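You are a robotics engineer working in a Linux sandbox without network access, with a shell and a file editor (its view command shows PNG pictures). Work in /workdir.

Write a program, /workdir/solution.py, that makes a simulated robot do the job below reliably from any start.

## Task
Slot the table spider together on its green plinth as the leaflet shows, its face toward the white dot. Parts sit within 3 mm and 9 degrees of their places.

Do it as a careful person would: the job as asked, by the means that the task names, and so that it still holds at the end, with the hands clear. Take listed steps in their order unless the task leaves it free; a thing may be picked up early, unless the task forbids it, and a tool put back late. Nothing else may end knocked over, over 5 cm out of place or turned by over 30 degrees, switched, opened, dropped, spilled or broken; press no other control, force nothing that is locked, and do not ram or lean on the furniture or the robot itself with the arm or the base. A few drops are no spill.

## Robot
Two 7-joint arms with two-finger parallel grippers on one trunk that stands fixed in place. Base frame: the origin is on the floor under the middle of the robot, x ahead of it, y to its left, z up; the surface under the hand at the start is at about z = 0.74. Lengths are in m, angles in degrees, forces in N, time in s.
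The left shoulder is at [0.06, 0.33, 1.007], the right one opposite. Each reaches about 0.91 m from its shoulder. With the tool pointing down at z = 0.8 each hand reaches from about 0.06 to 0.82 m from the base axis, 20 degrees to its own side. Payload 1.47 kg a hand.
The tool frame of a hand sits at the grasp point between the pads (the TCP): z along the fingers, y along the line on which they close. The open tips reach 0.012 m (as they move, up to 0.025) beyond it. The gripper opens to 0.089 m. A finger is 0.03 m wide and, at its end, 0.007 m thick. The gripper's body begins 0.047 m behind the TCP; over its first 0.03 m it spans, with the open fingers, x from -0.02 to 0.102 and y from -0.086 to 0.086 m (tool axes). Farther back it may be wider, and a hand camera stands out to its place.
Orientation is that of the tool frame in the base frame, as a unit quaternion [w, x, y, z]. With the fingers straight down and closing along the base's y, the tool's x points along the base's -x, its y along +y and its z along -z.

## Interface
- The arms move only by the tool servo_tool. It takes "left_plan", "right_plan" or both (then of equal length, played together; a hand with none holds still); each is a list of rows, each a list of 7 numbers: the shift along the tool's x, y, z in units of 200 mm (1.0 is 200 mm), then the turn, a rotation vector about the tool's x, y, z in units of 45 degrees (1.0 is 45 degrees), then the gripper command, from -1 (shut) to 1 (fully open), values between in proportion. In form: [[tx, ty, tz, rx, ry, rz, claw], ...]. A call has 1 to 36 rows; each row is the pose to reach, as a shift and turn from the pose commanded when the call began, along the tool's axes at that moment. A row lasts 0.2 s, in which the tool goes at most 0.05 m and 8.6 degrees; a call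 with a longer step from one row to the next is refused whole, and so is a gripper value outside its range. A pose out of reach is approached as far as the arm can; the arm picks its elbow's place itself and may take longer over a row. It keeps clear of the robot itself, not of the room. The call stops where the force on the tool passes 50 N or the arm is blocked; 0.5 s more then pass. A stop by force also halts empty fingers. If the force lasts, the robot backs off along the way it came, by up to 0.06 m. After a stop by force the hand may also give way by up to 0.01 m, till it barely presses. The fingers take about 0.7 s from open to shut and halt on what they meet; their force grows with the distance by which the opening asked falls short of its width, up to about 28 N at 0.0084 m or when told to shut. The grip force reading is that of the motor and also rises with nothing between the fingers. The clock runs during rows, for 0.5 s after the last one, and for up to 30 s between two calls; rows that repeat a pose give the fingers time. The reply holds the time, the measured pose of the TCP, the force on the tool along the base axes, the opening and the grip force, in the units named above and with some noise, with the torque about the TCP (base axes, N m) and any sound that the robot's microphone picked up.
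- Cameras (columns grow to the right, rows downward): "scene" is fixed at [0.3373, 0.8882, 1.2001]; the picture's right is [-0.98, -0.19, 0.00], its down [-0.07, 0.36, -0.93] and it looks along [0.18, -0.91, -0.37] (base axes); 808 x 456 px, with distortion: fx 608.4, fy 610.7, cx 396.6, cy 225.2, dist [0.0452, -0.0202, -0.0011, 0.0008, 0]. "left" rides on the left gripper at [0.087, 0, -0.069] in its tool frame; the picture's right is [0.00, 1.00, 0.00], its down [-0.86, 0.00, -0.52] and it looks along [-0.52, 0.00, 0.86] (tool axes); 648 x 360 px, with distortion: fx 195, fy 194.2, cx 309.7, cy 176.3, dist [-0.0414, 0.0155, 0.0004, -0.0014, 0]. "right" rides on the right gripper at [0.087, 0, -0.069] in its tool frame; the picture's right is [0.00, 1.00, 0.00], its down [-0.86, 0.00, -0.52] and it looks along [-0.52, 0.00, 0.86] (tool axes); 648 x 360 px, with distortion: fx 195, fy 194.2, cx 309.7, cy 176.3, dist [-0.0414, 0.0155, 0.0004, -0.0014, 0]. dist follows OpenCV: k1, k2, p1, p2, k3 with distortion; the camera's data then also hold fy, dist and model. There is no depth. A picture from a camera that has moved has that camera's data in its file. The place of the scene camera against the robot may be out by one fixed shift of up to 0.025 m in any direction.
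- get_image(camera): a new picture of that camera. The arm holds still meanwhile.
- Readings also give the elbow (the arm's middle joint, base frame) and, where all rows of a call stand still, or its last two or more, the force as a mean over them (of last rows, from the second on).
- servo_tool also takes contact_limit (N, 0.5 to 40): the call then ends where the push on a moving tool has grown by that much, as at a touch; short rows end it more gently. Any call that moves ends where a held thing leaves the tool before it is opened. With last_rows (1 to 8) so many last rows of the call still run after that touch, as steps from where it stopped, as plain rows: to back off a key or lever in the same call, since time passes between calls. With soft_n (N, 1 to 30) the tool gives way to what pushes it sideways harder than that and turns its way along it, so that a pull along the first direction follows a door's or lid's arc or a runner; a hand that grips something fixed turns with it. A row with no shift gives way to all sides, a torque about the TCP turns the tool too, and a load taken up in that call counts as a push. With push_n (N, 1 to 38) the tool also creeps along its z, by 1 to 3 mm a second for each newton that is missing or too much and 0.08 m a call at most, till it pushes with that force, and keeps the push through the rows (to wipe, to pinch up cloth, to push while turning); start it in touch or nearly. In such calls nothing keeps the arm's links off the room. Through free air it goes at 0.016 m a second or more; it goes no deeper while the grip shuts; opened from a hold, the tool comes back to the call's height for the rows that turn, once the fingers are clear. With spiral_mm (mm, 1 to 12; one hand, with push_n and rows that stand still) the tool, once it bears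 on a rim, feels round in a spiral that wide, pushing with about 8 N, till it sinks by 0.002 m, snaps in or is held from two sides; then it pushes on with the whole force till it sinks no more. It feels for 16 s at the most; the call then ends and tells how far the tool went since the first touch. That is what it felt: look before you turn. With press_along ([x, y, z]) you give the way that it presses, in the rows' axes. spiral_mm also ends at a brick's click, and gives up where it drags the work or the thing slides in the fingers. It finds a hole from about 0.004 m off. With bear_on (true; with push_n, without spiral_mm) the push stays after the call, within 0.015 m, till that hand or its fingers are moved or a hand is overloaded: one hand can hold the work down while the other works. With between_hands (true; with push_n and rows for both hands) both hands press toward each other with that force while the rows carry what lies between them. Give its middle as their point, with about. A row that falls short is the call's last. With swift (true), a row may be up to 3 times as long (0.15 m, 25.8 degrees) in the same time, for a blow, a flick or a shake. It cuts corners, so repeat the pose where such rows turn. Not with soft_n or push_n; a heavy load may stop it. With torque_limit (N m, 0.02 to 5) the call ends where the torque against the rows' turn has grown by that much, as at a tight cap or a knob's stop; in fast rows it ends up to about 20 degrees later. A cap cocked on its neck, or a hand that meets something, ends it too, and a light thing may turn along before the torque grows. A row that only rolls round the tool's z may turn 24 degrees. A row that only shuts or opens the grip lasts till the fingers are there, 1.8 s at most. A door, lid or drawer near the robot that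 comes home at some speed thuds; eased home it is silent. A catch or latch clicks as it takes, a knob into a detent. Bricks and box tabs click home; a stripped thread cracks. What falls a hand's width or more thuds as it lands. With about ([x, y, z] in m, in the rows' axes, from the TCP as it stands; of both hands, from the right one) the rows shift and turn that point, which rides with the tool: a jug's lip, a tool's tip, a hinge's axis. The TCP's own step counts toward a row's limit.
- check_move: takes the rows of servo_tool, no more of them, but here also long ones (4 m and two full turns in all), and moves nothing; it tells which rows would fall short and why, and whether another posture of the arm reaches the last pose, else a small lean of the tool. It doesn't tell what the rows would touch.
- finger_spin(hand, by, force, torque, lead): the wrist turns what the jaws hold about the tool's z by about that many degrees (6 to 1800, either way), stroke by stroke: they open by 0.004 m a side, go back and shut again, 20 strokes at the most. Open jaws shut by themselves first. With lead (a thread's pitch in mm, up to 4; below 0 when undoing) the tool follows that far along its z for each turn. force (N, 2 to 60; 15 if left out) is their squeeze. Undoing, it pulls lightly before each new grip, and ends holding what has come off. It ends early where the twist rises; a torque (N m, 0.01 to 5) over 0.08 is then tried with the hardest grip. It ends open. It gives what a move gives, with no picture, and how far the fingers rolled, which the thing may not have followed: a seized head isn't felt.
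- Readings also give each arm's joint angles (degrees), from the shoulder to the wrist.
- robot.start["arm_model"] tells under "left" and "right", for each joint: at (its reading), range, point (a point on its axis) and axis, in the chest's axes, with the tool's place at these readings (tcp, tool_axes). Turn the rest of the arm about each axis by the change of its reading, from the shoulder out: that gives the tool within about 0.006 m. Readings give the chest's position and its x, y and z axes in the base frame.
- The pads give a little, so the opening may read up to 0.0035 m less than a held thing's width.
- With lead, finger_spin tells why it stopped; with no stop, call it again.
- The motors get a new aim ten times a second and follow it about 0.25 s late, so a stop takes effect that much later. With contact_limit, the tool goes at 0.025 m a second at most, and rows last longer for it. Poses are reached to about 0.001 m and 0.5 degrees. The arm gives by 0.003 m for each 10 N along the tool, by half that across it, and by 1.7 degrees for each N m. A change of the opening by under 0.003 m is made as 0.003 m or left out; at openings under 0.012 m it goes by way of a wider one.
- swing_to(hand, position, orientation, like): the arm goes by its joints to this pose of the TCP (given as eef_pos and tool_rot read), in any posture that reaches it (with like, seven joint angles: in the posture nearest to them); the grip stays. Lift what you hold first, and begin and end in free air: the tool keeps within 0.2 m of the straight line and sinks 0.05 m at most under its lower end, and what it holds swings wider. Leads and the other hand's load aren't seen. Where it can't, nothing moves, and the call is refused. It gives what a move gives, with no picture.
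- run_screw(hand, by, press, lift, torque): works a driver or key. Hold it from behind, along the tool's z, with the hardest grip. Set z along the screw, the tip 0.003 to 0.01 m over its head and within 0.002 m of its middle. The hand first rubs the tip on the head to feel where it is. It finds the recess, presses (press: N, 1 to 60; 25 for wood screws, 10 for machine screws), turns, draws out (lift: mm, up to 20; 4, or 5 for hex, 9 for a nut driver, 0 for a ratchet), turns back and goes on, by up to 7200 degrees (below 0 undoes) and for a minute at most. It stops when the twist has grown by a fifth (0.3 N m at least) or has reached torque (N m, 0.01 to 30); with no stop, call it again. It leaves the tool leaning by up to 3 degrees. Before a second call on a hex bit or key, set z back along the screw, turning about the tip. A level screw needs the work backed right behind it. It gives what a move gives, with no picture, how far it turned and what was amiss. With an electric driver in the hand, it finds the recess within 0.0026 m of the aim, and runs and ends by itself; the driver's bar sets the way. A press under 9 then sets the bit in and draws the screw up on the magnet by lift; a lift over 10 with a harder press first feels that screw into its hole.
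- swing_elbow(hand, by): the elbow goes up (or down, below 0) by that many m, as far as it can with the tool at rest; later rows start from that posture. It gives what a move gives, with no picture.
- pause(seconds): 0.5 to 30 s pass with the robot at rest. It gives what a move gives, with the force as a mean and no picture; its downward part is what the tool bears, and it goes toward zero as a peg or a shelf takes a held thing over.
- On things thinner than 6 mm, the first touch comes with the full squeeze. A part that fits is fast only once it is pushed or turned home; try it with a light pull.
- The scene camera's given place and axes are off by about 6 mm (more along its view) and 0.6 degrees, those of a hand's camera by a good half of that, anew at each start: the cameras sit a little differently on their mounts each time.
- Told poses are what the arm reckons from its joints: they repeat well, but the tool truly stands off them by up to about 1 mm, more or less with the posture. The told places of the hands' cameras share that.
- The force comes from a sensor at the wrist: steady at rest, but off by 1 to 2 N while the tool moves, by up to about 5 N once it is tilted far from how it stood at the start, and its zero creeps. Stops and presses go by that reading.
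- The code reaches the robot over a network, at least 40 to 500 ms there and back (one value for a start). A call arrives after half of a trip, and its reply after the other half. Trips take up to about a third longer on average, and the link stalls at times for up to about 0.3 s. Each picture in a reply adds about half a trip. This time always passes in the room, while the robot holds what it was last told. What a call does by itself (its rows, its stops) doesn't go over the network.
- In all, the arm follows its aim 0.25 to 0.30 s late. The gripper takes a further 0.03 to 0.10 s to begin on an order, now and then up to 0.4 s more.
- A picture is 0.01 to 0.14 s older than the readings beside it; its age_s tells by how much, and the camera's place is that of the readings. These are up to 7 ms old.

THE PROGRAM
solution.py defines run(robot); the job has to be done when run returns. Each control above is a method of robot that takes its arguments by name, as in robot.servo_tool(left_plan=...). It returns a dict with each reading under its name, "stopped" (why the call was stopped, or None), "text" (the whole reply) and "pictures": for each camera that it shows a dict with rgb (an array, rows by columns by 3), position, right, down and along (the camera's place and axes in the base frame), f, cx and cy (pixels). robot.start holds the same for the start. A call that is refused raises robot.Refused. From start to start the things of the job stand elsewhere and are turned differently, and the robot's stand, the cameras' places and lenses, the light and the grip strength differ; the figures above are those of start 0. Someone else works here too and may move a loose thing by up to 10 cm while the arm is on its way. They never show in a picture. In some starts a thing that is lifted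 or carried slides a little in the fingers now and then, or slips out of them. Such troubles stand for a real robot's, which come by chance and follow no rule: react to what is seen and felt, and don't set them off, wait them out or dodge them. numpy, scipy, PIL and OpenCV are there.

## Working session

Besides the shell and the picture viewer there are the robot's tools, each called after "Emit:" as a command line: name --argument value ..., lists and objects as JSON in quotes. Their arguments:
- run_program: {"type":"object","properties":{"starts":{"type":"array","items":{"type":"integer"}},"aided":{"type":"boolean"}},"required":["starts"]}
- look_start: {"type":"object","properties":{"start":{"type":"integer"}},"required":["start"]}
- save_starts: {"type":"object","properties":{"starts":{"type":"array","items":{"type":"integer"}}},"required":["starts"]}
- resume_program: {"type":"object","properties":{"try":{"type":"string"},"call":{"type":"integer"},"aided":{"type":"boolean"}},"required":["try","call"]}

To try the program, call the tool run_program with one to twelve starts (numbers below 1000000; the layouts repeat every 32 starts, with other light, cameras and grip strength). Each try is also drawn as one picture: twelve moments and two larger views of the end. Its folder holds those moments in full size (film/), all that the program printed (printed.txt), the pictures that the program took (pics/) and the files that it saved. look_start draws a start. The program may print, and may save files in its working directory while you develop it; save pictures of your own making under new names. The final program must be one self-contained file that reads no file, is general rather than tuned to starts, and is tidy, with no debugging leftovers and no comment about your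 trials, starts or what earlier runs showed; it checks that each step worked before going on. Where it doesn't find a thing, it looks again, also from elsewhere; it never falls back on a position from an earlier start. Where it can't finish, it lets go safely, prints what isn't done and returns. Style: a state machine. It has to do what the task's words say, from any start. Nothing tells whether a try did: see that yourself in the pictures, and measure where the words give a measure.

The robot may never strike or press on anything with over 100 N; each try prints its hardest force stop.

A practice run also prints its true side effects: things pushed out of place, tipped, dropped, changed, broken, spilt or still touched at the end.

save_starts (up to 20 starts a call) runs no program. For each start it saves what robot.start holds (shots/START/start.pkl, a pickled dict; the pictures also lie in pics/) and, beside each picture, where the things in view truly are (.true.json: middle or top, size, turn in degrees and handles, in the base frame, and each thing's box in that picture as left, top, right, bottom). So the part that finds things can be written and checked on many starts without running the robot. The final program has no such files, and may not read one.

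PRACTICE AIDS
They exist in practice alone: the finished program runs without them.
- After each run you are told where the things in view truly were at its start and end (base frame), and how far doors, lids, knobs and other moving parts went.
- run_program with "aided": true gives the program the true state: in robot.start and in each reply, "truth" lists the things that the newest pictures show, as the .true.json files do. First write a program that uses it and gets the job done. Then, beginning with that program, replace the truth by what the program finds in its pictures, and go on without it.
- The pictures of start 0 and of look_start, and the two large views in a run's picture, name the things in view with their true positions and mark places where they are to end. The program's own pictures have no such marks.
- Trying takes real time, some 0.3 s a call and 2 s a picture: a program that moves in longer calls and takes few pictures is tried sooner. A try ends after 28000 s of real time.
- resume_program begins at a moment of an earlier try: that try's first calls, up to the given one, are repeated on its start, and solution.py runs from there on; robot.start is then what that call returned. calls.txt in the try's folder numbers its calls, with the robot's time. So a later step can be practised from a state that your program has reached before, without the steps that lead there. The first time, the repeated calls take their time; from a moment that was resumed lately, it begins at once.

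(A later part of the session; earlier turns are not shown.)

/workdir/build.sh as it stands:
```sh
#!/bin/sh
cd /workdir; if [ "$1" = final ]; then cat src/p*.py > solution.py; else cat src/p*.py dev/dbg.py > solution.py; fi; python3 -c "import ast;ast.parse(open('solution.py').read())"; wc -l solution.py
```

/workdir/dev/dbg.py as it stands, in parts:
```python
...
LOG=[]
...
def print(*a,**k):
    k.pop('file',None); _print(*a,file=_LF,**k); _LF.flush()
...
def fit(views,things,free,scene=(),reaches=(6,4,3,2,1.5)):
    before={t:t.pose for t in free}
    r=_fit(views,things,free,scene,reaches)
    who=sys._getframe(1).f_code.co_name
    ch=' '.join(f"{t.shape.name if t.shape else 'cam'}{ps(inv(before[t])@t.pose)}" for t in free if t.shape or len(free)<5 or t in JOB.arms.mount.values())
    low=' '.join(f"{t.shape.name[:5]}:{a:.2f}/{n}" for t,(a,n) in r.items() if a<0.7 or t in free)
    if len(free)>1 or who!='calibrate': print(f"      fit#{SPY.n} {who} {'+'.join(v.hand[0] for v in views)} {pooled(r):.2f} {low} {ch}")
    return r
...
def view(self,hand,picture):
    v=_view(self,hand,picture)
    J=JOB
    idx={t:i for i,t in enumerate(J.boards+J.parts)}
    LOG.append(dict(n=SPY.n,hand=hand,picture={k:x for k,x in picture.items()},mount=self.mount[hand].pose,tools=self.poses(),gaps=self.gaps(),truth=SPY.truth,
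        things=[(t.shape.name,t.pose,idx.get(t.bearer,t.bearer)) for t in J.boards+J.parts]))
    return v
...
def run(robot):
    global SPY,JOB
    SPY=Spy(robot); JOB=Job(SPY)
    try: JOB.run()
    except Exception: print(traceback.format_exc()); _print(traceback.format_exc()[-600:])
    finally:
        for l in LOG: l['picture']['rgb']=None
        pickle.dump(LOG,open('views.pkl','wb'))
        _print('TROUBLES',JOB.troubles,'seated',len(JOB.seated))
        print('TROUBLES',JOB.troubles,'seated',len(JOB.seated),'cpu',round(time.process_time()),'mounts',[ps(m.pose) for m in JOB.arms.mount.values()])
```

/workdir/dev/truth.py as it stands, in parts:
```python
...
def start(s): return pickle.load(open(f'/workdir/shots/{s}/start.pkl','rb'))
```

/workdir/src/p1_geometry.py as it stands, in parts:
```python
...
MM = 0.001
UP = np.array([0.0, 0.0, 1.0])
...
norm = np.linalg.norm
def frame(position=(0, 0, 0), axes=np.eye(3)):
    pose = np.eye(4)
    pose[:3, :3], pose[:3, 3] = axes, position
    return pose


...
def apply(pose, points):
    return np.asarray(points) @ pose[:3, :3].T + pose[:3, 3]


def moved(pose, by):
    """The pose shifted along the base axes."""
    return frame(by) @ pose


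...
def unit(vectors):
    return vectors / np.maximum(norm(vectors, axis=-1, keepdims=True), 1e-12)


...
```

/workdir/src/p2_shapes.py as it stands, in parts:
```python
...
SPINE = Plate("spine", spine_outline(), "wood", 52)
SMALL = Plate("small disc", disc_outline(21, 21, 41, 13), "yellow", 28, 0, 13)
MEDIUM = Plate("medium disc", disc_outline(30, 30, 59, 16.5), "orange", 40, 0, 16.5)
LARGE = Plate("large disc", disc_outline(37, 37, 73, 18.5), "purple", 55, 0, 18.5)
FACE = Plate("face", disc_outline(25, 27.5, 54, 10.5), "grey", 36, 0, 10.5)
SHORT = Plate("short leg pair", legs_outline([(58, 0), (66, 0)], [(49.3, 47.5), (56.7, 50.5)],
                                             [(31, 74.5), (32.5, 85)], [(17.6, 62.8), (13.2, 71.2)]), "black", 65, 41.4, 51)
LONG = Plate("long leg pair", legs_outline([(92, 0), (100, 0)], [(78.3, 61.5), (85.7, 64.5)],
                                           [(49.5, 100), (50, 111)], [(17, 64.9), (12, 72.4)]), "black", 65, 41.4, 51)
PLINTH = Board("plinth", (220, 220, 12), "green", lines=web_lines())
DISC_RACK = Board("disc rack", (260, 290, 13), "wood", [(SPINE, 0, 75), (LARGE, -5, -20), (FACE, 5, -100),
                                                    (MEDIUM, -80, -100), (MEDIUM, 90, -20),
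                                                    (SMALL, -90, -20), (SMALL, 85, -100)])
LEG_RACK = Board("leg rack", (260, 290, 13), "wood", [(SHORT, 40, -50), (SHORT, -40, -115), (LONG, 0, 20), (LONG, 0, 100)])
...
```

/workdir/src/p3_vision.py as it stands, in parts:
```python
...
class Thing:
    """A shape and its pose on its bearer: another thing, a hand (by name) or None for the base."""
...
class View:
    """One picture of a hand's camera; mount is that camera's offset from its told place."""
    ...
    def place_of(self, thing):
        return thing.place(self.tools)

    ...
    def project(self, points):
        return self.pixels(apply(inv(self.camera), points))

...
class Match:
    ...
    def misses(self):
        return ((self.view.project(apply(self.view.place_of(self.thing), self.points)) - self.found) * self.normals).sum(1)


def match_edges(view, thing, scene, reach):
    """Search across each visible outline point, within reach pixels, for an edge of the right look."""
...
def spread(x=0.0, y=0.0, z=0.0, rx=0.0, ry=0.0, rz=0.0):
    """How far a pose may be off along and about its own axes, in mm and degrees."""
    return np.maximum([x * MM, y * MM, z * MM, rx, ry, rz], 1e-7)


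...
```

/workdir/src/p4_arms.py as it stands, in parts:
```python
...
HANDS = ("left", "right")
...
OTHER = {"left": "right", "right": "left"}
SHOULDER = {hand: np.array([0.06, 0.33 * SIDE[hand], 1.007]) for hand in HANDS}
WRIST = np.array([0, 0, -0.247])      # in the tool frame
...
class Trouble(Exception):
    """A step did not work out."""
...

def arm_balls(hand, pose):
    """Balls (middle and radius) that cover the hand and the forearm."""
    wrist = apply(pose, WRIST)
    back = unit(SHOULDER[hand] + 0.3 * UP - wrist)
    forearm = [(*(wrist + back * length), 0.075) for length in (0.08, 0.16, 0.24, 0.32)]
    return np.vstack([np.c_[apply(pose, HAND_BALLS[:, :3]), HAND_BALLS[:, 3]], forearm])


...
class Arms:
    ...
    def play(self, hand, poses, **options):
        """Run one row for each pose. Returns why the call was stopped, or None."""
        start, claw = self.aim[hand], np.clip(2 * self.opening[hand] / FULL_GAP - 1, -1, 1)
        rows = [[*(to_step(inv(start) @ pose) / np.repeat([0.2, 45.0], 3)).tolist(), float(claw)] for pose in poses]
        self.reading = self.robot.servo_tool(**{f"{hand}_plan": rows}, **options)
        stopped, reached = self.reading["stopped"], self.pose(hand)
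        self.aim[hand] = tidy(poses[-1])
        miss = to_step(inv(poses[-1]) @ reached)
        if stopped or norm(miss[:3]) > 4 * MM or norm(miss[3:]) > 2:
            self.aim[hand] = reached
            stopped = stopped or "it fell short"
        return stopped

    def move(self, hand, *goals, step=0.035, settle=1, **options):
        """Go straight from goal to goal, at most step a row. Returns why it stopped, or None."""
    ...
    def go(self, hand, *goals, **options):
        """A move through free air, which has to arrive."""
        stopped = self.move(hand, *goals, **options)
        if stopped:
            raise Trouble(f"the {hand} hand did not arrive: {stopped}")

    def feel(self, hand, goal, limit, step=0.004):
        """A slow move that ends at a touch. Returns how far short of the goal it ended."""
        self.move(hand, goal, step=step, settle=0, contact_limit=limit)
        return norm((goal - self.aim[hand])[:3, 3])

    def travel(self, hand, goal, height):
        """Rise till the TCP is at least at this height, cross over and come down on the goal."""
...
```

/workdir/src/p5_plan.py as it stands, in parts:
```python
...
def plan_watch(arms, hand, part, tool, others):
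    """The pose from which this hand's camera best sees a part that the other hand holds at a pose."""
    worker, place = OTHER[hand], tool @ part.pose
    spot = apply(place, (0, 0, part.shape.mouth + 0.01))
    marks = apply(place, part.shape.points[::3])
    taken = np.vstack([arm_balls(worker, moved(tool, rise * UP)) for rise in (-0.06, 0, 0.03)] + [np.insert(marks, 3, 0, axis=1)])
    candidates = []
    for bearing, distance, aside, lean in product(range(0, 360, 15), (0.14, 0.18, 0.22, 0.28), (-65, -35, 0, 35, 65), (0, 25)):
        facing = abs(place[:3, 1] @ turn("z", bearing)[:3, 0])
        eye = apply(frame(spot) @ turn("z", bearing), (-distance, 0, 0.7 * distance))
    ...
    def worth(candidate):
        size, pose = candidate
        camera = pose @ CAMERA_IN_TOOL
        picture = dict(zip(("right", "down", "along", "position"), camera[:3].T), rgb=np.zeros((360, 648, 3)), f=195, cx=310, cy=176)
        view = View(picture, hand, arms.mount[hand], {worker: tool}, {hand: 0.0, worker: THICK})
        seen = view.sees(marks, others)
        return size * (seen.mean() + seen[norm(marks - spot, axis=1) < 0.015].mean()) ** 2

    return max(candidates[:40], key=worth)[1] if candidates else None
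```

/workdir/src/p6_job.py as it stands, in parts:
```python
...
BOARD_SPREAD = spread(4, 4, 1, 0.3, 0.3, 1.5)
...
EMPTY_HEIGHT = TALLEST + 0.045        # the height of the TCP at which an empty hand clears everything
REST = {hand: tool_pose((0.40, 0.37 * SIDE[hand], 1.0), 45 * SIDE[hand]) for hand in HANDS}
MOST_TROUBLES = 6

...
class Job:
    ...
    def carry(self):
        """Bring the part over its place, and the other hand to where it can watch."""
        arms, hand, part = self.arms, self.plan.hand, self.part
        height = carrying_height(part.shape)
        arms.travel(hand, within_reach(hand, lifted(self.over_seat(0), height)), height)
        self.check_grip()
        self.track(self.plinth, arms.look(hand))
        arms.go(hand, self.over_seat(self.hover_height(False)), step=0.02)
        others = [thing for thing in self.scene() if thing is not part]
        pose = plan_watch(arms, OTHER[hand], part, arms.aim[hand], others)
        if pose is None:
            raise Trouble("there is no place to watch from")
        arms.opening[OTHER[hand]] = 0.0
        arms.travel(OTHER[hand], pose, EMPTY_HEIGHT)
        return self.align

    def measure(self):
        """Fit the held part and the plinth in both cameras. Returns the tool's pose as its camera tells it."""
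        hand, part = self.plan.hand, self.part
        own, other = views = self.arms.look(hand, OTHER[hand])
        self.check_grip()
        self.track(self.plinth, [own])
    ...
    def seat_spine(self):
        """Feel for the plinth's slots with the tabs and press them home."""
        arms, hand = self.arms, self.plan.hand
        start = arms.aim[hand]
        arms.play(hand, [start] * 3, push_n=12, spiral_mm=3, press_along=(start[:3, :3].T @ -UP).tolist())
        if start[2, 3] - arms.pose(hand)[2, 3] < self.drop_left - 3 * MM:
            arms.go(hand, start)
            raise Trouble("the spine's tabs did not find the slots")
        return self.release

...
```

View /workdir/runs/013_start2/film.png

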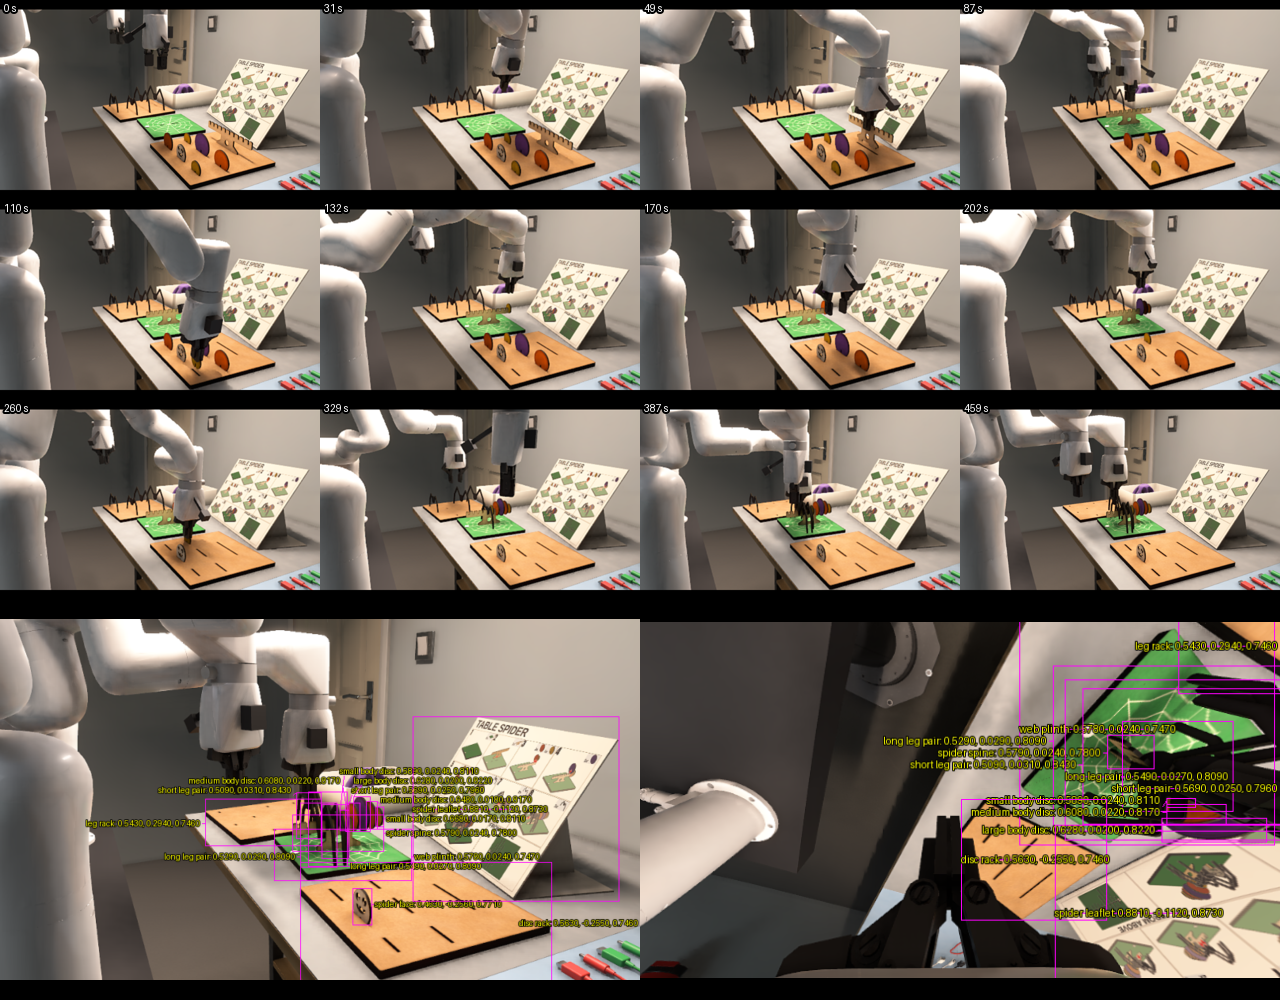

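```bash
cd /workdir && cat > dev/lib.py <<'EOF'
import glob,pickle,sys,json
for _f in sorted(glob.glob('/workdir/src/p*.py')): exec(compile(open(_f).read(),_f,'exec'))
np.set_printoptions(precision=4,suppress=True,linewidth=170)
SHAPES={s.name:s for s in (SPINE,SMALL,MEDIUM,LARGE,FACE,SHORT,LONG,PLINTH,DISC_RACK,LEG_RACK)}
def reading_tools(r):
    return ({h:frame(r[h+'_eef_pos'],Rotation.from_quat(np.roll(r[h+'_tool_rot'],-1)).as_matrix()) for h in ('left','right')},{h:r[h+'_finger_gap'] for h in ('left','right')})
class Run:
    def __init__(s,k):
        s.dir=sorted(glob.glob(f'/workdir/runs/{int(k):03d}_*'))[0]; s.L={l['n']:l for l in pickle.load(open(s.dir+'/views.pkl','rb'))}
    def views(s,*ns):
        V=[]
        for n in ns:
            l=s.L[n]; p=dict(l['picture']); p['rgb']=cv2.imread(f"{s.dir}/pics/{n:03d}_{l['hand']}.png")[:,:,::-1]
            V.append(View(p,l['hand'],Thing(None,l['mount']),l['tools'],l['gaps']))
        if len({v.hand for v in V})==len(V)==2:
            for v in V: v.tools.update({o.hand:o.tools[o.hand] for o in V})
        return V
    def things(s,n):
        T=[Thing(SHAPES[a],b) for a,b,c in s.L[n]['things']]
        for t,(a,b,c) in zip(T,s.L[n]['things']): t.bearer=T[c] if isinstance(c,int) else c
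        return T
    def truth(s,n): return [(t['name'],t.get('centre'),t.get('yaw'),t.get('tilt')) for t in s.L[n]['truth'] or []]
def draw(view,things,scene=(),scale=3,reach=2,around=None,size=110,marks=True):
    im=cv2.resize(view.image[:,:,::-1].clip(0,255).astype(np.uint8),None,fx=scale,fy=scale,interpolation=cv2.INTER_CUBIC)
    for t in things if marks else []:
        m=match_edges(view,t,scene,reach)
        if not len(m.points): continue
        px=view.project(apply(view.place_of(t),m.points)); ms=m.misses()
        for p,w,e in zip(px,m.weights,ms):
            c=(0,0,255) if w==0 else (0,255,255) if abs(e)>0.8 else (255,255,0)
            cv2.circle(im,tuple(np.round(((p+0.5)*scale-0.5)*4).astype(int)),3,c,-1,cv2.LINE_AA,2)
    if around is not None:
        c=view.project(apply(view.place_of(around),np.array([[0,0,getattr(around.shape,'height',0)/2]])))[0]
        im=cv2.getRectSubPix(im,(size*scale,size*scale),tuple((c*scale).round().astype(float)))
    return np.ascontiguousarray(im[::-1,::-1])
def tile(ims,cols,out='/workdir/dev/a.png'):
    h=max(i.shape[0] for i in ims); w=max(i.shape[1] for i in ims); rows=-(-len(ims)//cols)
    M=np.zeros((rows*h,cols*w,3),np.uint8)
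    for k,i in enumerate(ims): M[k//cols*h:k//cols*h+i.shape[0],k%cols*w:k%cols*w+i.shape[1]]=i
    cv2.imwrite(out,M)
def ps(T): 
    e=Rotation.from_matrix(T[:3,:3]).as_euler('xyz',degrees=True); return f"[{T[0,3]*1000:.2f} {T[1,3]*1000:.2f} {T[2,3]*1000:.2f} | {e[0]:.2f} {e[1]:.2f} {e[2]:.2f}]"
EOF
cat > dev/v1.py <<'EOF'
from lib import *
R=Run(sys.argv[1]); ims=[];raw=[]
for n in map(int,sys.argv[2:]):
    own,oth=V=R.views(n-1,n); T=R.things(n); part=[t for t in T if t.bearer in HANDS][0]; P=T[0]; G=[P]+[t for t in T if t.bearer is P]
    fit([own],G,{P:BOARD_SPREAD},T); fit([oth],G,{oth.slack:spread(2,2,2,.5,.5,.5)},T)
    r=fit(V,G+[part],{P:BOARD_SPREAD,oth.slack:spread(1,1,1,.3,.3,.3),part:spread(3,.3,3,.3,5,.3)},T,(4,3,2,1.5)); print(ps(part.pose),r[part])
    big=part.shape in(LONG,SHORT,SPINE)
    ims.append(draw(oth,[part],T,2 if big else 4,around=part,size=220 if big else 110)); raw.append(draw(oth,[part],T,2 if big else 4,around=part,size=220 if big else 110,marks=False))
tile(raw+ims,len(ims))
EOF
cd dev && python3 v1.py 13 111 141 216
```

```text
[ WARN:0@0.187] global loadsave.cpp:275 findDecoder imread_('/workdir/runs/013_start2/pics/110_right.png'): can't open/read file: check file path/integrity
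Traceback (most recent call last):
  File "/workdir/dev/v1.py", line 4, in <module>
    own,oth=V=R.views(n-1,n); T=R.things(n); part=[t for t in T if t.bearer in HANDS][0]; P=T[0]; G=[P]+[t for t in T if t.bearer is P]
              ~~~~~~~^^^^^^^
  File "/workdir/dev/lib.py", line 13, in views
    l=s.L[n]; p=dict(l['picture']); p['rgb']=cv2.imread(f"{s.dir}/pics/{n:03d}_{l['hand']}.png")[:,:,::-1]
                                             ~~~~~~~~~~~~~~~~~~~~~~~~~~~~~~~~~~~~~~~~~~~~~~~~~~~^^^^^^^^^^
TypeError: 'NoneType' object is not subscriptable
```

View /workdir/dev/a.png

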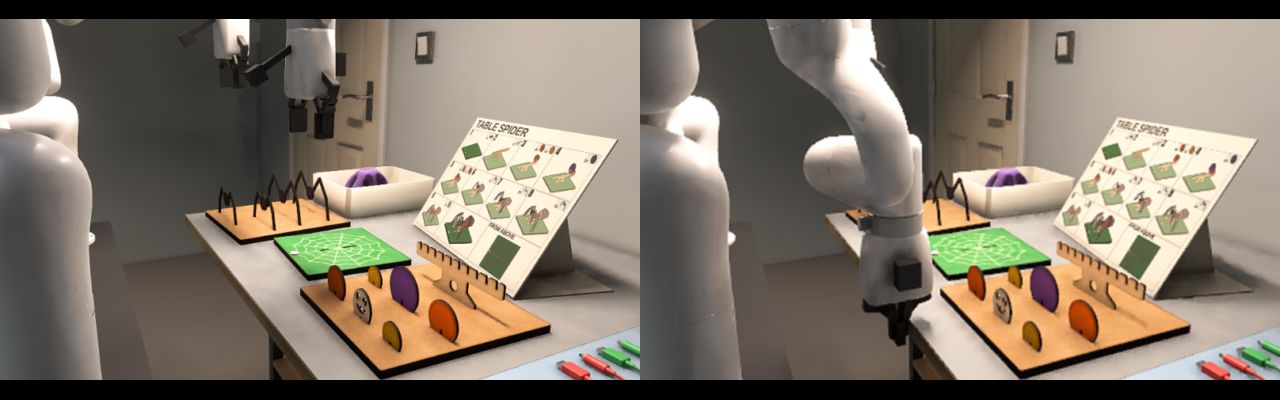

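```bash
cd /workdir && df -h /workdir /tmp | tail -2; ls runs/013_start2/pics/*.png | wc -l; du -sh runs; python3 - <<'EOF'
p='dev/dbg.py'; s=open(p).read()
s=s.replace("for l in LOG: l['picture']['rgb']=None","for l in LOG: l['picture']['rgb']=cv2.imencode('.jpg',l['picture']['rgb'],[1,98,cv2.IMWRITE_JPEG_SAMPLING_FACTOR,cv2.IMWRITE_JPEG_SAMPLING_FACTOR_444])[1]")
open(p,'w').write(s)
p='dev/lib.py'; s=open(p).read()
s=s.replace('''cv2.imread(f"{s.dir}/pics/{n:03d}_{l['hand']}.png")[:,:,::-1]''',"cv2.imdecode(p['rgb'],1)")
open(p,'w').write(s)

p='src/p4_arms.py'; s=open(p).read()
s=s.replace('''        if stopped or norm(miss[:3]) > 4 * MM or norm(miss[3:]) > 2:
            self.aim[hand] = reached
            stopped = stopped or "it fell short"
        return stopped
''','''        if stopped or norm(miss[:3]) > 2.5 * MM or norm(miss[3:]) > 1:
            self.aim[hand] = reached
        if norm(miss[:3]) > 6 * MM or norm(miss[3:]) > 3:
            return stopped or "it fell short"
        return stopped
''')
s=s.replace('''        stopped = self.move(hand, *goals, **options)
        if stopped:
''','''        stopped = self.move(hand, *goals, **options)
        if stopped and not self.reading["stopped"] and norm((goals[-1] - self.aim[hand])[:3, 3]) < 0.015:
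            stopped = self.move(hand, goals[-1], **options)
        if stopped:
''')
s=s.replace('''def arm_balls(hand, pose):
    """Balls (middle and radius) that cover the hand and the forearm."""
    wrist = apply(pose, WRIST)
    back = unit(SHOULDER[hand] + 0.3 * UP - wrist)
    forearm = [(*(wrist + back * length), 0.075) for length in (0.08, 0.16, 0.24, 0.32)]
''','''def arm_balls(hand, pose):
    """Balls (middle and radius) that cover the hand and the forearm."""
    wrist = apply(pose, WRIST)
    back = unit(SHOULDER[hand] + 0.1 * UP - wrist)
    forearm = [(*(wrist + back * length), 0.09) for length in (0.08, 0.15, 0.22, 0.29, 0.36)]
''')
open(p,'w').write(s)

p='src/p5_plan.py'; s=open(p).read()
s=s.replace('''"""The pose from which this hand's camera best sees a part that the other hand holds at a pose."""''','''"""Poses from which this hand's camera sees a part in the other hand, the best first."""''')
s=s.replace('''    return max(candidates[:40], key=worth)[1] if candidates else None
''','''    return [pose for _, pose in sorted(candidates[:50], key=worth, reverse=True)]
''')
open(p,'w').write(s)

p='src/p6_job.py'; s=open(p).read()
s=s.replace('''        pose = plan_watch(arms, OTHER[hand], part, arms.aim[hand], others)
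        if pose is None:
            raise Trouble("there is no place to watch from")
        arms.opening[OTHER[hand]] = 0.0
        arms.travel(OTHER[hand], pose, EMPTY_HEIGHT)
        return self.align
''','''        arms.opening[OTHER[hand]] = 0.0
        for pose in plan_watch(arms, OTHER[hand], part, arms.aim[hand], others)[::5]:
            try:
                arms.travel(OTHER[hand], pose, EMPTY_HEIGHT)
                return self.align
            except Trouble:
                arms.travel(OTHER[hand], REST[OTHER[hand]], EMPTY_HEIGHT)
        raise Trouble("there is no place to watch from")
''')
s=s.replace('''        arms.play(hand, [start] * 3, push_n=12, spiral_mm=3, press_along=(start[:3, :3].T @ -UP).tolist())
        if start''','''        if arms.feel(hand, moved(start, -(self.drop_left + 2 * MM) * UP), 5, step=0.003) > 5 * MM:
            arms.play(hand, [arms.aim[hand]] * 3, push_n=12, spiral_mm=3, press_along=(start[:3, :3].T @ -UP).tolist())
        if start''')
s=s.replace("MOST_TROUBLES = 6","MOST_TROUBLES = 8")
open(p,'w').write(s)
EOF
./build.sh
```

```text
/dev/vda        252G  1.8G   80G   3% /
/dev/vda        252G  1.8G   80G   3% /
115
260M	runs
1186 solution.py
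```

Emit:
run_program --starts '[3,0,8,5]' --aided true

```text
start 3: the program ran to its end; ended at 459 s after 312 calls; force stops 0; side effects: none; picture: runs/014_start3/film.png
truly, at the start (base frame, m): web plinth middle [0.696, -0.053, 0.747], turned -92.0 degrees; spider spine middle [0.706, -0.325, 0.78], turned -91.0 degrees; spider face middle [0.531, -0.326, 0.771], turned -91.0 degrees; short leg pair middle [0.523, 0.271, 0.786], turned -87.0 degrees; long leg pair middle [0.66, 0.24, 0.799], turned -87.0 degrees; long leg pair middle [0.74, 0.244, 0.799], turned -87.0 degrees; short leg pair middle [0.593, 0.195, 0.786], turned -87.0 degrees; small body disc middle [0.53, -0.406, 0.765], turned -91.0 degrees; medium body disc middle [0.533, -0.241, 0.773], turned -91.0 degrees; large body disc middle [0.612, -0.318, 0.78], turned -91.0 degrees; medium body disc middle [0.61, -0.413, 0.773], turned -91.0 degrees; small body disc middle [0.613, -0.233, 0.765], turned -91.0 degrees; leg rack middle [0.64, 0.238, 0.746], turned -87.0 degrees
truly, at the end (base frame, m): web plinth middle [0.61, -0.072, 0.747], turned -92.0 degrees; spider spine middle [0.611, -0.072, 0.78], turned -2.0 degrees; spider face middle [0.521, -0.069, 0.821], turned -93.0 degrees; short leg pair middle [0.541, -0.07, 0.796], turned -93.0 degrees; long leg pair middle [0.58, -0.071, 0.809], turned -92.0 degrees; long leg pair middle [0.561, -0.07, 0.809], turned -93.0 degrees; short leg pair middle [0.6, -0.072, 0.796], turned -92.0 degrees; small body disc middle [0.7, -0.076, 0.811], turned -92.0 degrees; medium body disc middle [0.68, -0.075, 0.817], turned -92.0 degrees; large body disc middle [0.66, -0.074, 0.822], turned -92.0 degrees; medium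 body disc middle [0.64, -0.074, 0.817], turned -93.0 degrees; small body disc middle [0.62, -0.073, 0.811], turned -92.0 degrees; disc rack middle [0.632, -0.323, 0.746], turned -91.0 degrees; leg rack middle [0.64, 0.238, 0.746], turned -86.0 degrees; red flat plug middle [0.74, -0.524, 0.745], turned -180.0 degrees
TROUBLES 0 seated 11

start 0: the program ran to its end; ended at 548 s after 292 calls; force stops 0; side effects: none; picture: runs/014_start0/film.png
truly, at the start (base frame, m): web plinth middle [0.589, 0.013, 0.747], turned -11.0 degrees; spider spine middle [0.666, -0.266, 0.78], turned -90.0 degrees; spider face middle [0.491, -0.272, 0.771], turned -90.0 degrees; short leg pair middle [0.473, 0.342, 0.786], turned -91.0 degrees; long leg pair middle [0.607, 0.299, 0.799], turned -91.0 degrees; long leg pair middle [0.687, 0.297, 0.799], turned -91.0 degrees; short leg pair middle [0.536, 0.26, 0.786], turned -91.0 degrees; small body disc middle [0.492, -0.352, 0.765], turned -90.0 degrees; medium body disc middle [0.491, -0.187, 0.773], turned -90.0 degrees; large body disc middle [0.571, -0.262, 0.78], turned -90.0 degrees; medium body disc middle [0.572, -0.357, 0.773], turned -90.0 degrees; small body disc middle [0.57, -0.177, 0.765], turned -90.0 degrees; leg rack middle [0.587, 0.299, 0.746], turned -91.0 degrees; disc rack middle [0.591, -0.267, 0.746], turned -90.0 degrees
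truly, at the end (base frame, m): web plinth middle [0.59, 0.014, 0.747], turned -11.0 degrees; spider spine middle [0.59, 0.015, 0.78], turned 79.0 degrees; spider face middle [0.573, -0.074, 0.821], turned -11.0 degrees; short leg pair middle [0.576, -0.054, 0.796], turned 169.0 degrees; long leg pair middle [0.584, -0.015, 0.809], turned 169.0 degrees; long leg pair middle [0.58, -0.035, 0.809], turned 169.0 degrees; short leg pair middle [0.588, 0.004, 0.796], turned 169.0 degrees; small body disc middle [0.607, 0.102, 0.811], turned -11.0 degrees; medium body disc middle [0.603, 0.083, 0.817], turned -11.0 degrees; large body disc middle [0.599, 0.063, 0.822], turned -11.0 degrees; medium body disc middle [0.595, 0.044, 0.817], turned -11.0 degrees; small body disc middle [0.591, 0.024, 0.811], turned -11.0 degrees; leg rack middle [0.587, 0.299, 0.746], turned -91.0 degrees; disc rack middle [0.591, -0.267, 0.746], turned -90.0 degrees; red flat plug middle [0.69, -0.474, 0.745], turned -180.0 degrees; red round plug middle [0.73, -0.474, 0.746], turned 180.0 degrees
TROUBLES 0 seated 11

start 8: the program ran to its end; ended at 349 s after 225 calls; force stops 0; side effects: none; picture: runs/014_start8/film.png
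truly, at the start (base frame, m): web plinth middle [0.677, -0.151, 0.747], turned 83.0 degrees; spider spine middle [0.766, -0.424, 0.78], turned -88.0 degrees; spider face middle [0.592, -0.434, 0.771], turned -88.0 degrees; short leg pair middle [0.564, 0.165, 0.786], turned -89.0 degrees; long leg pair middle [0.7, 0.127, 0.799], turned -89.0 degrees; long leg pair middle [0.78, 0.129, 0.799], turned -89.0 degrees; short leg pair middle [0.631, 0.086, 0.786], turned -89.0 degrees; small body disc middle [0.594, -0.514, 0.765], turned -88.0 degrees; medium body disc middle [0.589, -0.349, 0.773], turned -88.0 degrees; large body disc middle [0.671, -0.422, 0.78], turned -88.0 degrees; medium body disc middle [0.674, -0.517, 0.773], turned -88.0 degrees; small body disc middle [0.669, -0.337, 0.765], turned -88.0 degrees
truly, at the end (base frame, m): web plinth middle [0.574, -0.131, 0.747], turned 83.0 degrees; spider spine middle [0.574, -0.131, 0.78], turned 173.0 degrees; spider face middle [0.591, -0.434, 0.771], turned -88.0 degrees; short leg pair middle [0.564, 0.165, 0.786], turned -89.0 degrees; long leg pair middle [0.64, 0.127, 0.755], turned -89.0 degrees; long leg pair middle [0.78, 0.129, 0.799], turned -89.0 degrees; short leg pair middle [0.584, -0.132, 0.796], turned -98.0 degrees; small body disc middle [0.485, -0.12, 0.811], turned -97.0 degrees; medium body disc middle [0.505, -0.122, 0.817], turned -97.0 degrees; large body disc middle [0.525, -0.125, 0.822], turned -97.0 degrees; medium body disc middle [0.545, -0.128, 0.817], turned -97.0 degrees; small body disc middle [0.564, -0.13, 0.811], turned -97.0 degrees; disc rack middle [0.691, -0.426, 0.746], turned -88.0 degrees; leg rack middle [0.68, 0.127, 0.746], turned -89.0 degrees
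TROUBLES 1 seated 7

start 5: the program ran to its end; ended at 569 s after 322 calls; force stops 0; side effects: none; picture: runs/014_start5/film.png
truly, at the start (base frame, m): web plinth middle [0.724, -0.085, 0.747], turned -95.0 degrees; spider spine middle [0.791, -0.376, 0.78], turned -93.0 degrees; spider face middle [0.616, -0.371, 0.771], turned -93.0 degrees; short leg pair middle [0.544, 0.235, 0.786], turned -89.0 degrees; long leg pair middle [0.68, 0.196, 0.799], turned -89.0 degrees; long leg pair middle [0.76, 0.197, 0.799], turned -89.0 degrees; short leg pair middle [0.61, 0.155, 0.786], turned -89.0 degrees; small body disc middle [0.611, -0.451, 0.765], turned -93.0 degrees; medium body disc middle [0.621, -0.286, 0.773], turned -93.0 degrees; large body disc middle [0.696, -0.366, 0.78], turned -93.0 degrees; medium body disc middle [0.691, -0.46, 0.773], turned -93.0 degrees; small body disc middle [0.701, -0.281, 0.765], turned -93.0 degrees; leg rack middle [0.66, 0.196, 0.746], turned -89.0 degrees
truly, at the end (base frame, m): web plinth middle [0.609, -0.084, 0.747], turned -95.0 degrees; spider spine middle [0.609, -0.084, 0.78], turned -5.0 degrees; spider face middle [0.519, -0.076, 0.821], turned -95.0 degrees; short leg pair middle [0.539, -0.078, 0.796], turned -95.0 degrees; long leg pair middle [0.579, -0.082, 0.809], turned -96.0 degrees; long leg pair middle [0.559, -0.08, 0.809], turned -96.0 degrees; short leg pair middle [0.599, -0.083, 0.796], turned -95.0 degrees; small body disc middle [0.698, -0.093, 0.811], turned -95.0 degrees; medium body disc middle [0.679, -0.091, 0.817], turned -95.0 degrees; large body disc middle [0.659, -0.089, 0.822], turned -95.0 degrees; medium body disc middle [0.639, -0.087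, 0.817], turned -95.0 degrees; small body disc middle [0.619, -0.085, 0.811], turned -95.0 degrees; disc rack middle [0.688, -0.371, 0.746], turned -93.0 degrees; leg rack middle [0.66, 0.196, 0.746], turned -89.0 degrees
TROUBLES 0 seated 11
```

```bash
cd /workdir; cat > dev/sm.sh <<'EOF'
#!/bin/bash
# troubles of the given runs
for k in "$@"; do d=$(ls -d /workdir/runs/$(printf %03d $k)_*); echo "== $d"; grep -v '^      ' $d/log.txt | grep -B1 -E '^[a-z_]+: |Traceback|Error|^drag|TROUBLES|Not done' | grep -v '^--\|^choose n\|^finish n' | cut -c1-170; done
EOF
chmod +x dev/sm.sh; dev/sm.sh 14 15 16 17
```

```text
== /workdir/runs/014_start0
/workdir/runs/014_start3
/workdir/runs/014_start5
/workdir/runs/014_start8
/workdir/runs/014_start8/log.txt:finish n=223 t=344.2 long leg pair  
/workdir/runs/014_start8/log.txt:Not done: long leg pair, long leg pair, short leg pair, face
/workdir/runs/014_start8/log.txt:TROUBLES 1 seated 7 cpu 17 mounts ['[-2.4 0.4 5.4 | -0.3 0.4 0.5]', '[-0.5 2.1 0.6 | -0.2 0.4 0.1]']
== 
== 
== grep: /workdir/runs/014_start0: Is a directory
grep: /workdir/runs/014_start3: Is a directory
grep: /workdir/runs/014_start5: Is a directory
ls: cannot access '/workdir/runs/015_*': No such file or directory
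grep: /log.txt: No such file or directory
ls: cannot access '/workdir/runs/016_*': No such file or directory
grep: /log.txt: No such file or directory
ls: cannot access '/workdir/runs/017_*': No such file or directory
grep: /log.txt: No such file or directory
```

```bash
cd /workdir; cat > dev/sm.sh <<'EOF'
#!/bin/bash
# troubles of the given runs
for k in "$@"; do for d in $(ls -d /workdir/runs/$(printf %03d $k)_*); do echo "== $(basename $d)"; grep -v '^      ' $d/log.txt | grep -E '^[a-z_]+: |Traceback|Error|^drag|TROUBLES|Not done' | cut -c1-150; done; done
EOF
dev/sm.sh 14; tail -22 runs/014_start8/log.txt | cut -c1-250; for s in 0 3 5 8; do echo $s; grep 'measure [lr]+' runs/014_start$s/log.txt | sed 's/ plinth\[[^]]*\]//; s/cam\[[^]]*\]//' | awk '{print}' | grep -E '\[(-?[2-9]|-?[0-9][0-9])\.[0-9] [^]]*\]$|\[[^ ]* [^ ]* (-?[2-9]|-?[0-9][0-9])\.[0-9] [^]]*\]$|\| [^ ]* (-?[3-9]|-?[0-9][0-9])\.[0-9] [^]]*\]$' | cut -c1-200; done; tail -12 runs/014_start8/calls.txt
```

```text
== 014_start0
TROUBLES 0 seated 11 cpu 28 mounts ['[-0.5 3.4 2.2 | -0.2 -0.1 0.2]', '[1.0 -1.1 1.5 | -0.0 -0.3 -0.0]']
== 014_start3
drag n=45 t=74.5 small disc ['plinth', array([-0.09, -0.02,  0.  ])] 
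TROUBLES 0 seated 11 cpu 30 mounts ['[2.9 -4.1 3.7 | -0.1 0.4 -0.4]', '[-1.6 -1.5 5.6 | -0.2 -0.2 0.3]']
== 014_start5
drag n=21 t=48.8 spine ['disc rack', array([-0.03,  0.  ,  0.  ])] 
drag n=58 t=119.5 small disc ['plinth', array([-0.12,  0.  ,  0.  ])] 
TROUBLES 0 seated 11 cpu 29 mounts ['[3.3 3.4 1.3 | -0.0 -0.0 -0.4]', '[3.3 1.1 1.8 | 0.1 0.1 0.1]']
== 014_start8
drag n=51 t=92.0 small disc ['plinth', array([-0.1 ,  0.02,  0.  ])] 
carry: the left hand did not arrive: stopped in row 4 (left hand): the held thing left the tool; the commanded pose is now the measured one
Not done: long leg pair, long leg pair, short leg pair, face
TROUBLES 1 seated 7 cpu 17 mounts ['[-2.4 0.4 5.4 | -0.3 0.4 0.5]', '[-0.5 2.1 0.6 | -0.2 0.4 0.1]']
      fit#204 measure l+r 0.83 plint:0.98/489 large:0.70/223 mediu:0.57/229 mediu:0.67/220 short:0.87/562 plinth[0.0 0.0 -0.0 | 0.0 -0.0 0.0] cam[0.1 -0.0 -0.0 | -0.0 -0.0 -0.0] short leg pair[-0.3 -1.1 0.4 | -0.3 -0.2 0.6]
      fit#207 track l 0.85 plint:0.98/205 large:0.69/94 mediu:0.45/92 plinth[-0.0 -0.2 -0.0 | -0.1 -0.0 0.0]
      fit#207 measure r 0.73 large:0.65/99 mediu:0.51/130 mediu:0.23/61 cam[0.2 -2.1 -1.5 | -0.4 -0.1 -0.2]
      fit#207 measure l+r 0.83 plint:0.98/409 large:0.67/193 mediu:0.48/222 mediu:0.60/223 short:0.91/513 plinth[0.0 -0.0 -0.0 | 0.0 0.0 0.0] cam[0.0 0.0 -0.1 | -0.0 -0.0 -0.0] short leg pair[-0.5 -0.2 0.1 | -0.1 0.3 0.0]
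seat n=207 t=319.8 short leg pair  
release n=208 t=323.4 short leg pair  
verify n=210 t=327.6 short leg pair  
      fit#212 track l 0.90 plint:0.98/257 mediu:0.65/96 plinth[-0.4 0.2 -0.2 | -0.0 -0.0 -0.2]
      fit#212 verify r 0.70 spine:0.69/204 large:0.37/98 mediu:0.42/130 mediu:0.24/59 small:0.00/14 cam[-0.2 -3.5 -0.3 | -0.5 0.0 0.1]
      fit#212 verify l+r 0.82 plint:0.99/492 large:0.59/221 mediu:0.52/226 mediu:0.65/221 short:0.92/526 plinth[-0.0 0.0 0.0 | -0.0 -0.0 0.0] cam[0.1 0.1 -0.2 | -0.0 0.0 -0.1] short leg pair[-0.2 -0.1 0.4 | -0.1 -0.1 -0.4]
choose n=213 t=330.8   
pick n=213 t=330.8 long leg pair  left cost 1.3
      fit#216 track l 0.88 leg r:0.99/165 leg rack[-0.3 0.1 -0.2 | 0.0 -0.1 0.1]
      fit#218 track l 0.87 leg r:0.99/155 long :0.63/287 leg rack[0.3 -0.1 -0.2 | -0.0 -0.0 -0.1]
      fit#220 track l 0.83 leg r:1.00/94 long :0.58/250 leg rack[-0.1 -0.3 0.3 | -0.1 -0.1 -0.0]
carry n=222 t=342.7 long leg pair  
      # 223 servo_tool left [699.5 131.9 957.1] [0.0, 0.4, -0.6] 0.0 stopped in row 4 (left hand): the held thing left the tool; the commanded pose is now the measured one []
carry: the left hand did not arrive: stopped in row 4 (left hand): the held thing left the tool; the commanded pose is now the measured one
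recover n=223 t=344.2 long leg pair  
finish n=223 t=344.2 long leg pair  
Not done: long leg pair, long leg pair, short leg pair, face
TROUBLES 1 seated 7 cpu 17 mounts ['[-2.4 0.4 5.4 | -0.3 0.4 0.5]', '[-0.5 2.1 0.6 | -0.2 0.4 0.1]']
0
      fit#257 measure l+r 0.76 plint:0.91/399 large:0.68/115 mediu:0.45/55 mediu:0.50/126 small:0.20/15 short:0.68/551  short leg pair[4.1 -0.2 -1.3 | 0.1 -0.1 0.0]
3
5
      fit#113 measure r+l 0.94 plint:0.99/451 mediu:0.79/212  medium disc[1.5 0.1 0.1 | 0.2 -3.8 0.2]
      fit#287 measure l+r 0.75 plint:0.87/398 mediu:0.38/56 mediu:0.46/178 small:0.56/99 small:0.00/14 short:0.62/511  short leg pair[0.9 0.1 -5.2 | -0.3 -2.6 0.7]
8
214 331.7 s servo_tool
215 334.6 s servo_tool
216 334.7 s get_image
217 336.4 s servo_tool
218 336.5 s get_image
219 338.8 s servo_tool
220 339.0 s get_image
221 340.8 s servo_tool
222 342.7 s servo_tool
223 344.2 s servo_tool
224 347.7 s servo_tool
225 348.6 s servo_tool
```

```bash
cd /workdir/dev && sed -i "s|s.dir=sorted(glob.glob(f'/workdir/runs/{int(k):03d}_\*'))\[0\]|a,b=str(k).split(':'); s.dir=f'/workdir/runs/{int(a):03d}_start{b}'|" lib.py && grep 'measure [lr]+' ../runs/014_start5/log.txt | awk '{print $1,$(NF-8),$(NF-7)}' | tr '\n' ' '; python3 v1.py 14:5 113 287 312 2>&1 | tail -4
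```

```text
fit#48 0.0 0.0] fit#51 -0.1 -0.0] fit#86 0.0] small fit#89 -0.0] small fit#110 -0.0] medium fit#113 0.0] medium fit#116 -0.0] medium fit#119 -0.0] medium fit#140 -0.0] large fit#143 -0.0] large fit#164 -0.0] medium fit#167 -0.0] medium fit#188 -0.0] small fit#191 -0.0] small fit#212 short leg fit#215 short leg fit#218 short leg fit#239 long leg fit#242 long leg fit#263 long leg fit#266 long leg fit#287 short leg fit#290 short leg fit#311 -0.1 -0.0] fit#314 -0.0 -0.0]   File "/workdir/dev/lib.py", line 13, in views
    l=s.L[n]; p=dict(l['picture']); p['rgb']=cv2.imdecode(p['rgb'],1)
      ~~~^^^
KeyError: 312
```

```bash
cd /workdir/dev && python3 v1.py 14:5 113 287 314 2>&1 | tail -4
```

```text
[1.70 -0.04 64.04 | -179.49 3.98 -0.35] (0.7924528301886793, 212)
[-1.45 0.03 93.78 | 179.64 2.61 179.34] (0.6203522504892368, 511)
[1.01 0.08 61.22 | -179.58 -1.44 -0.51] (0.8855421686746988, 166)
```

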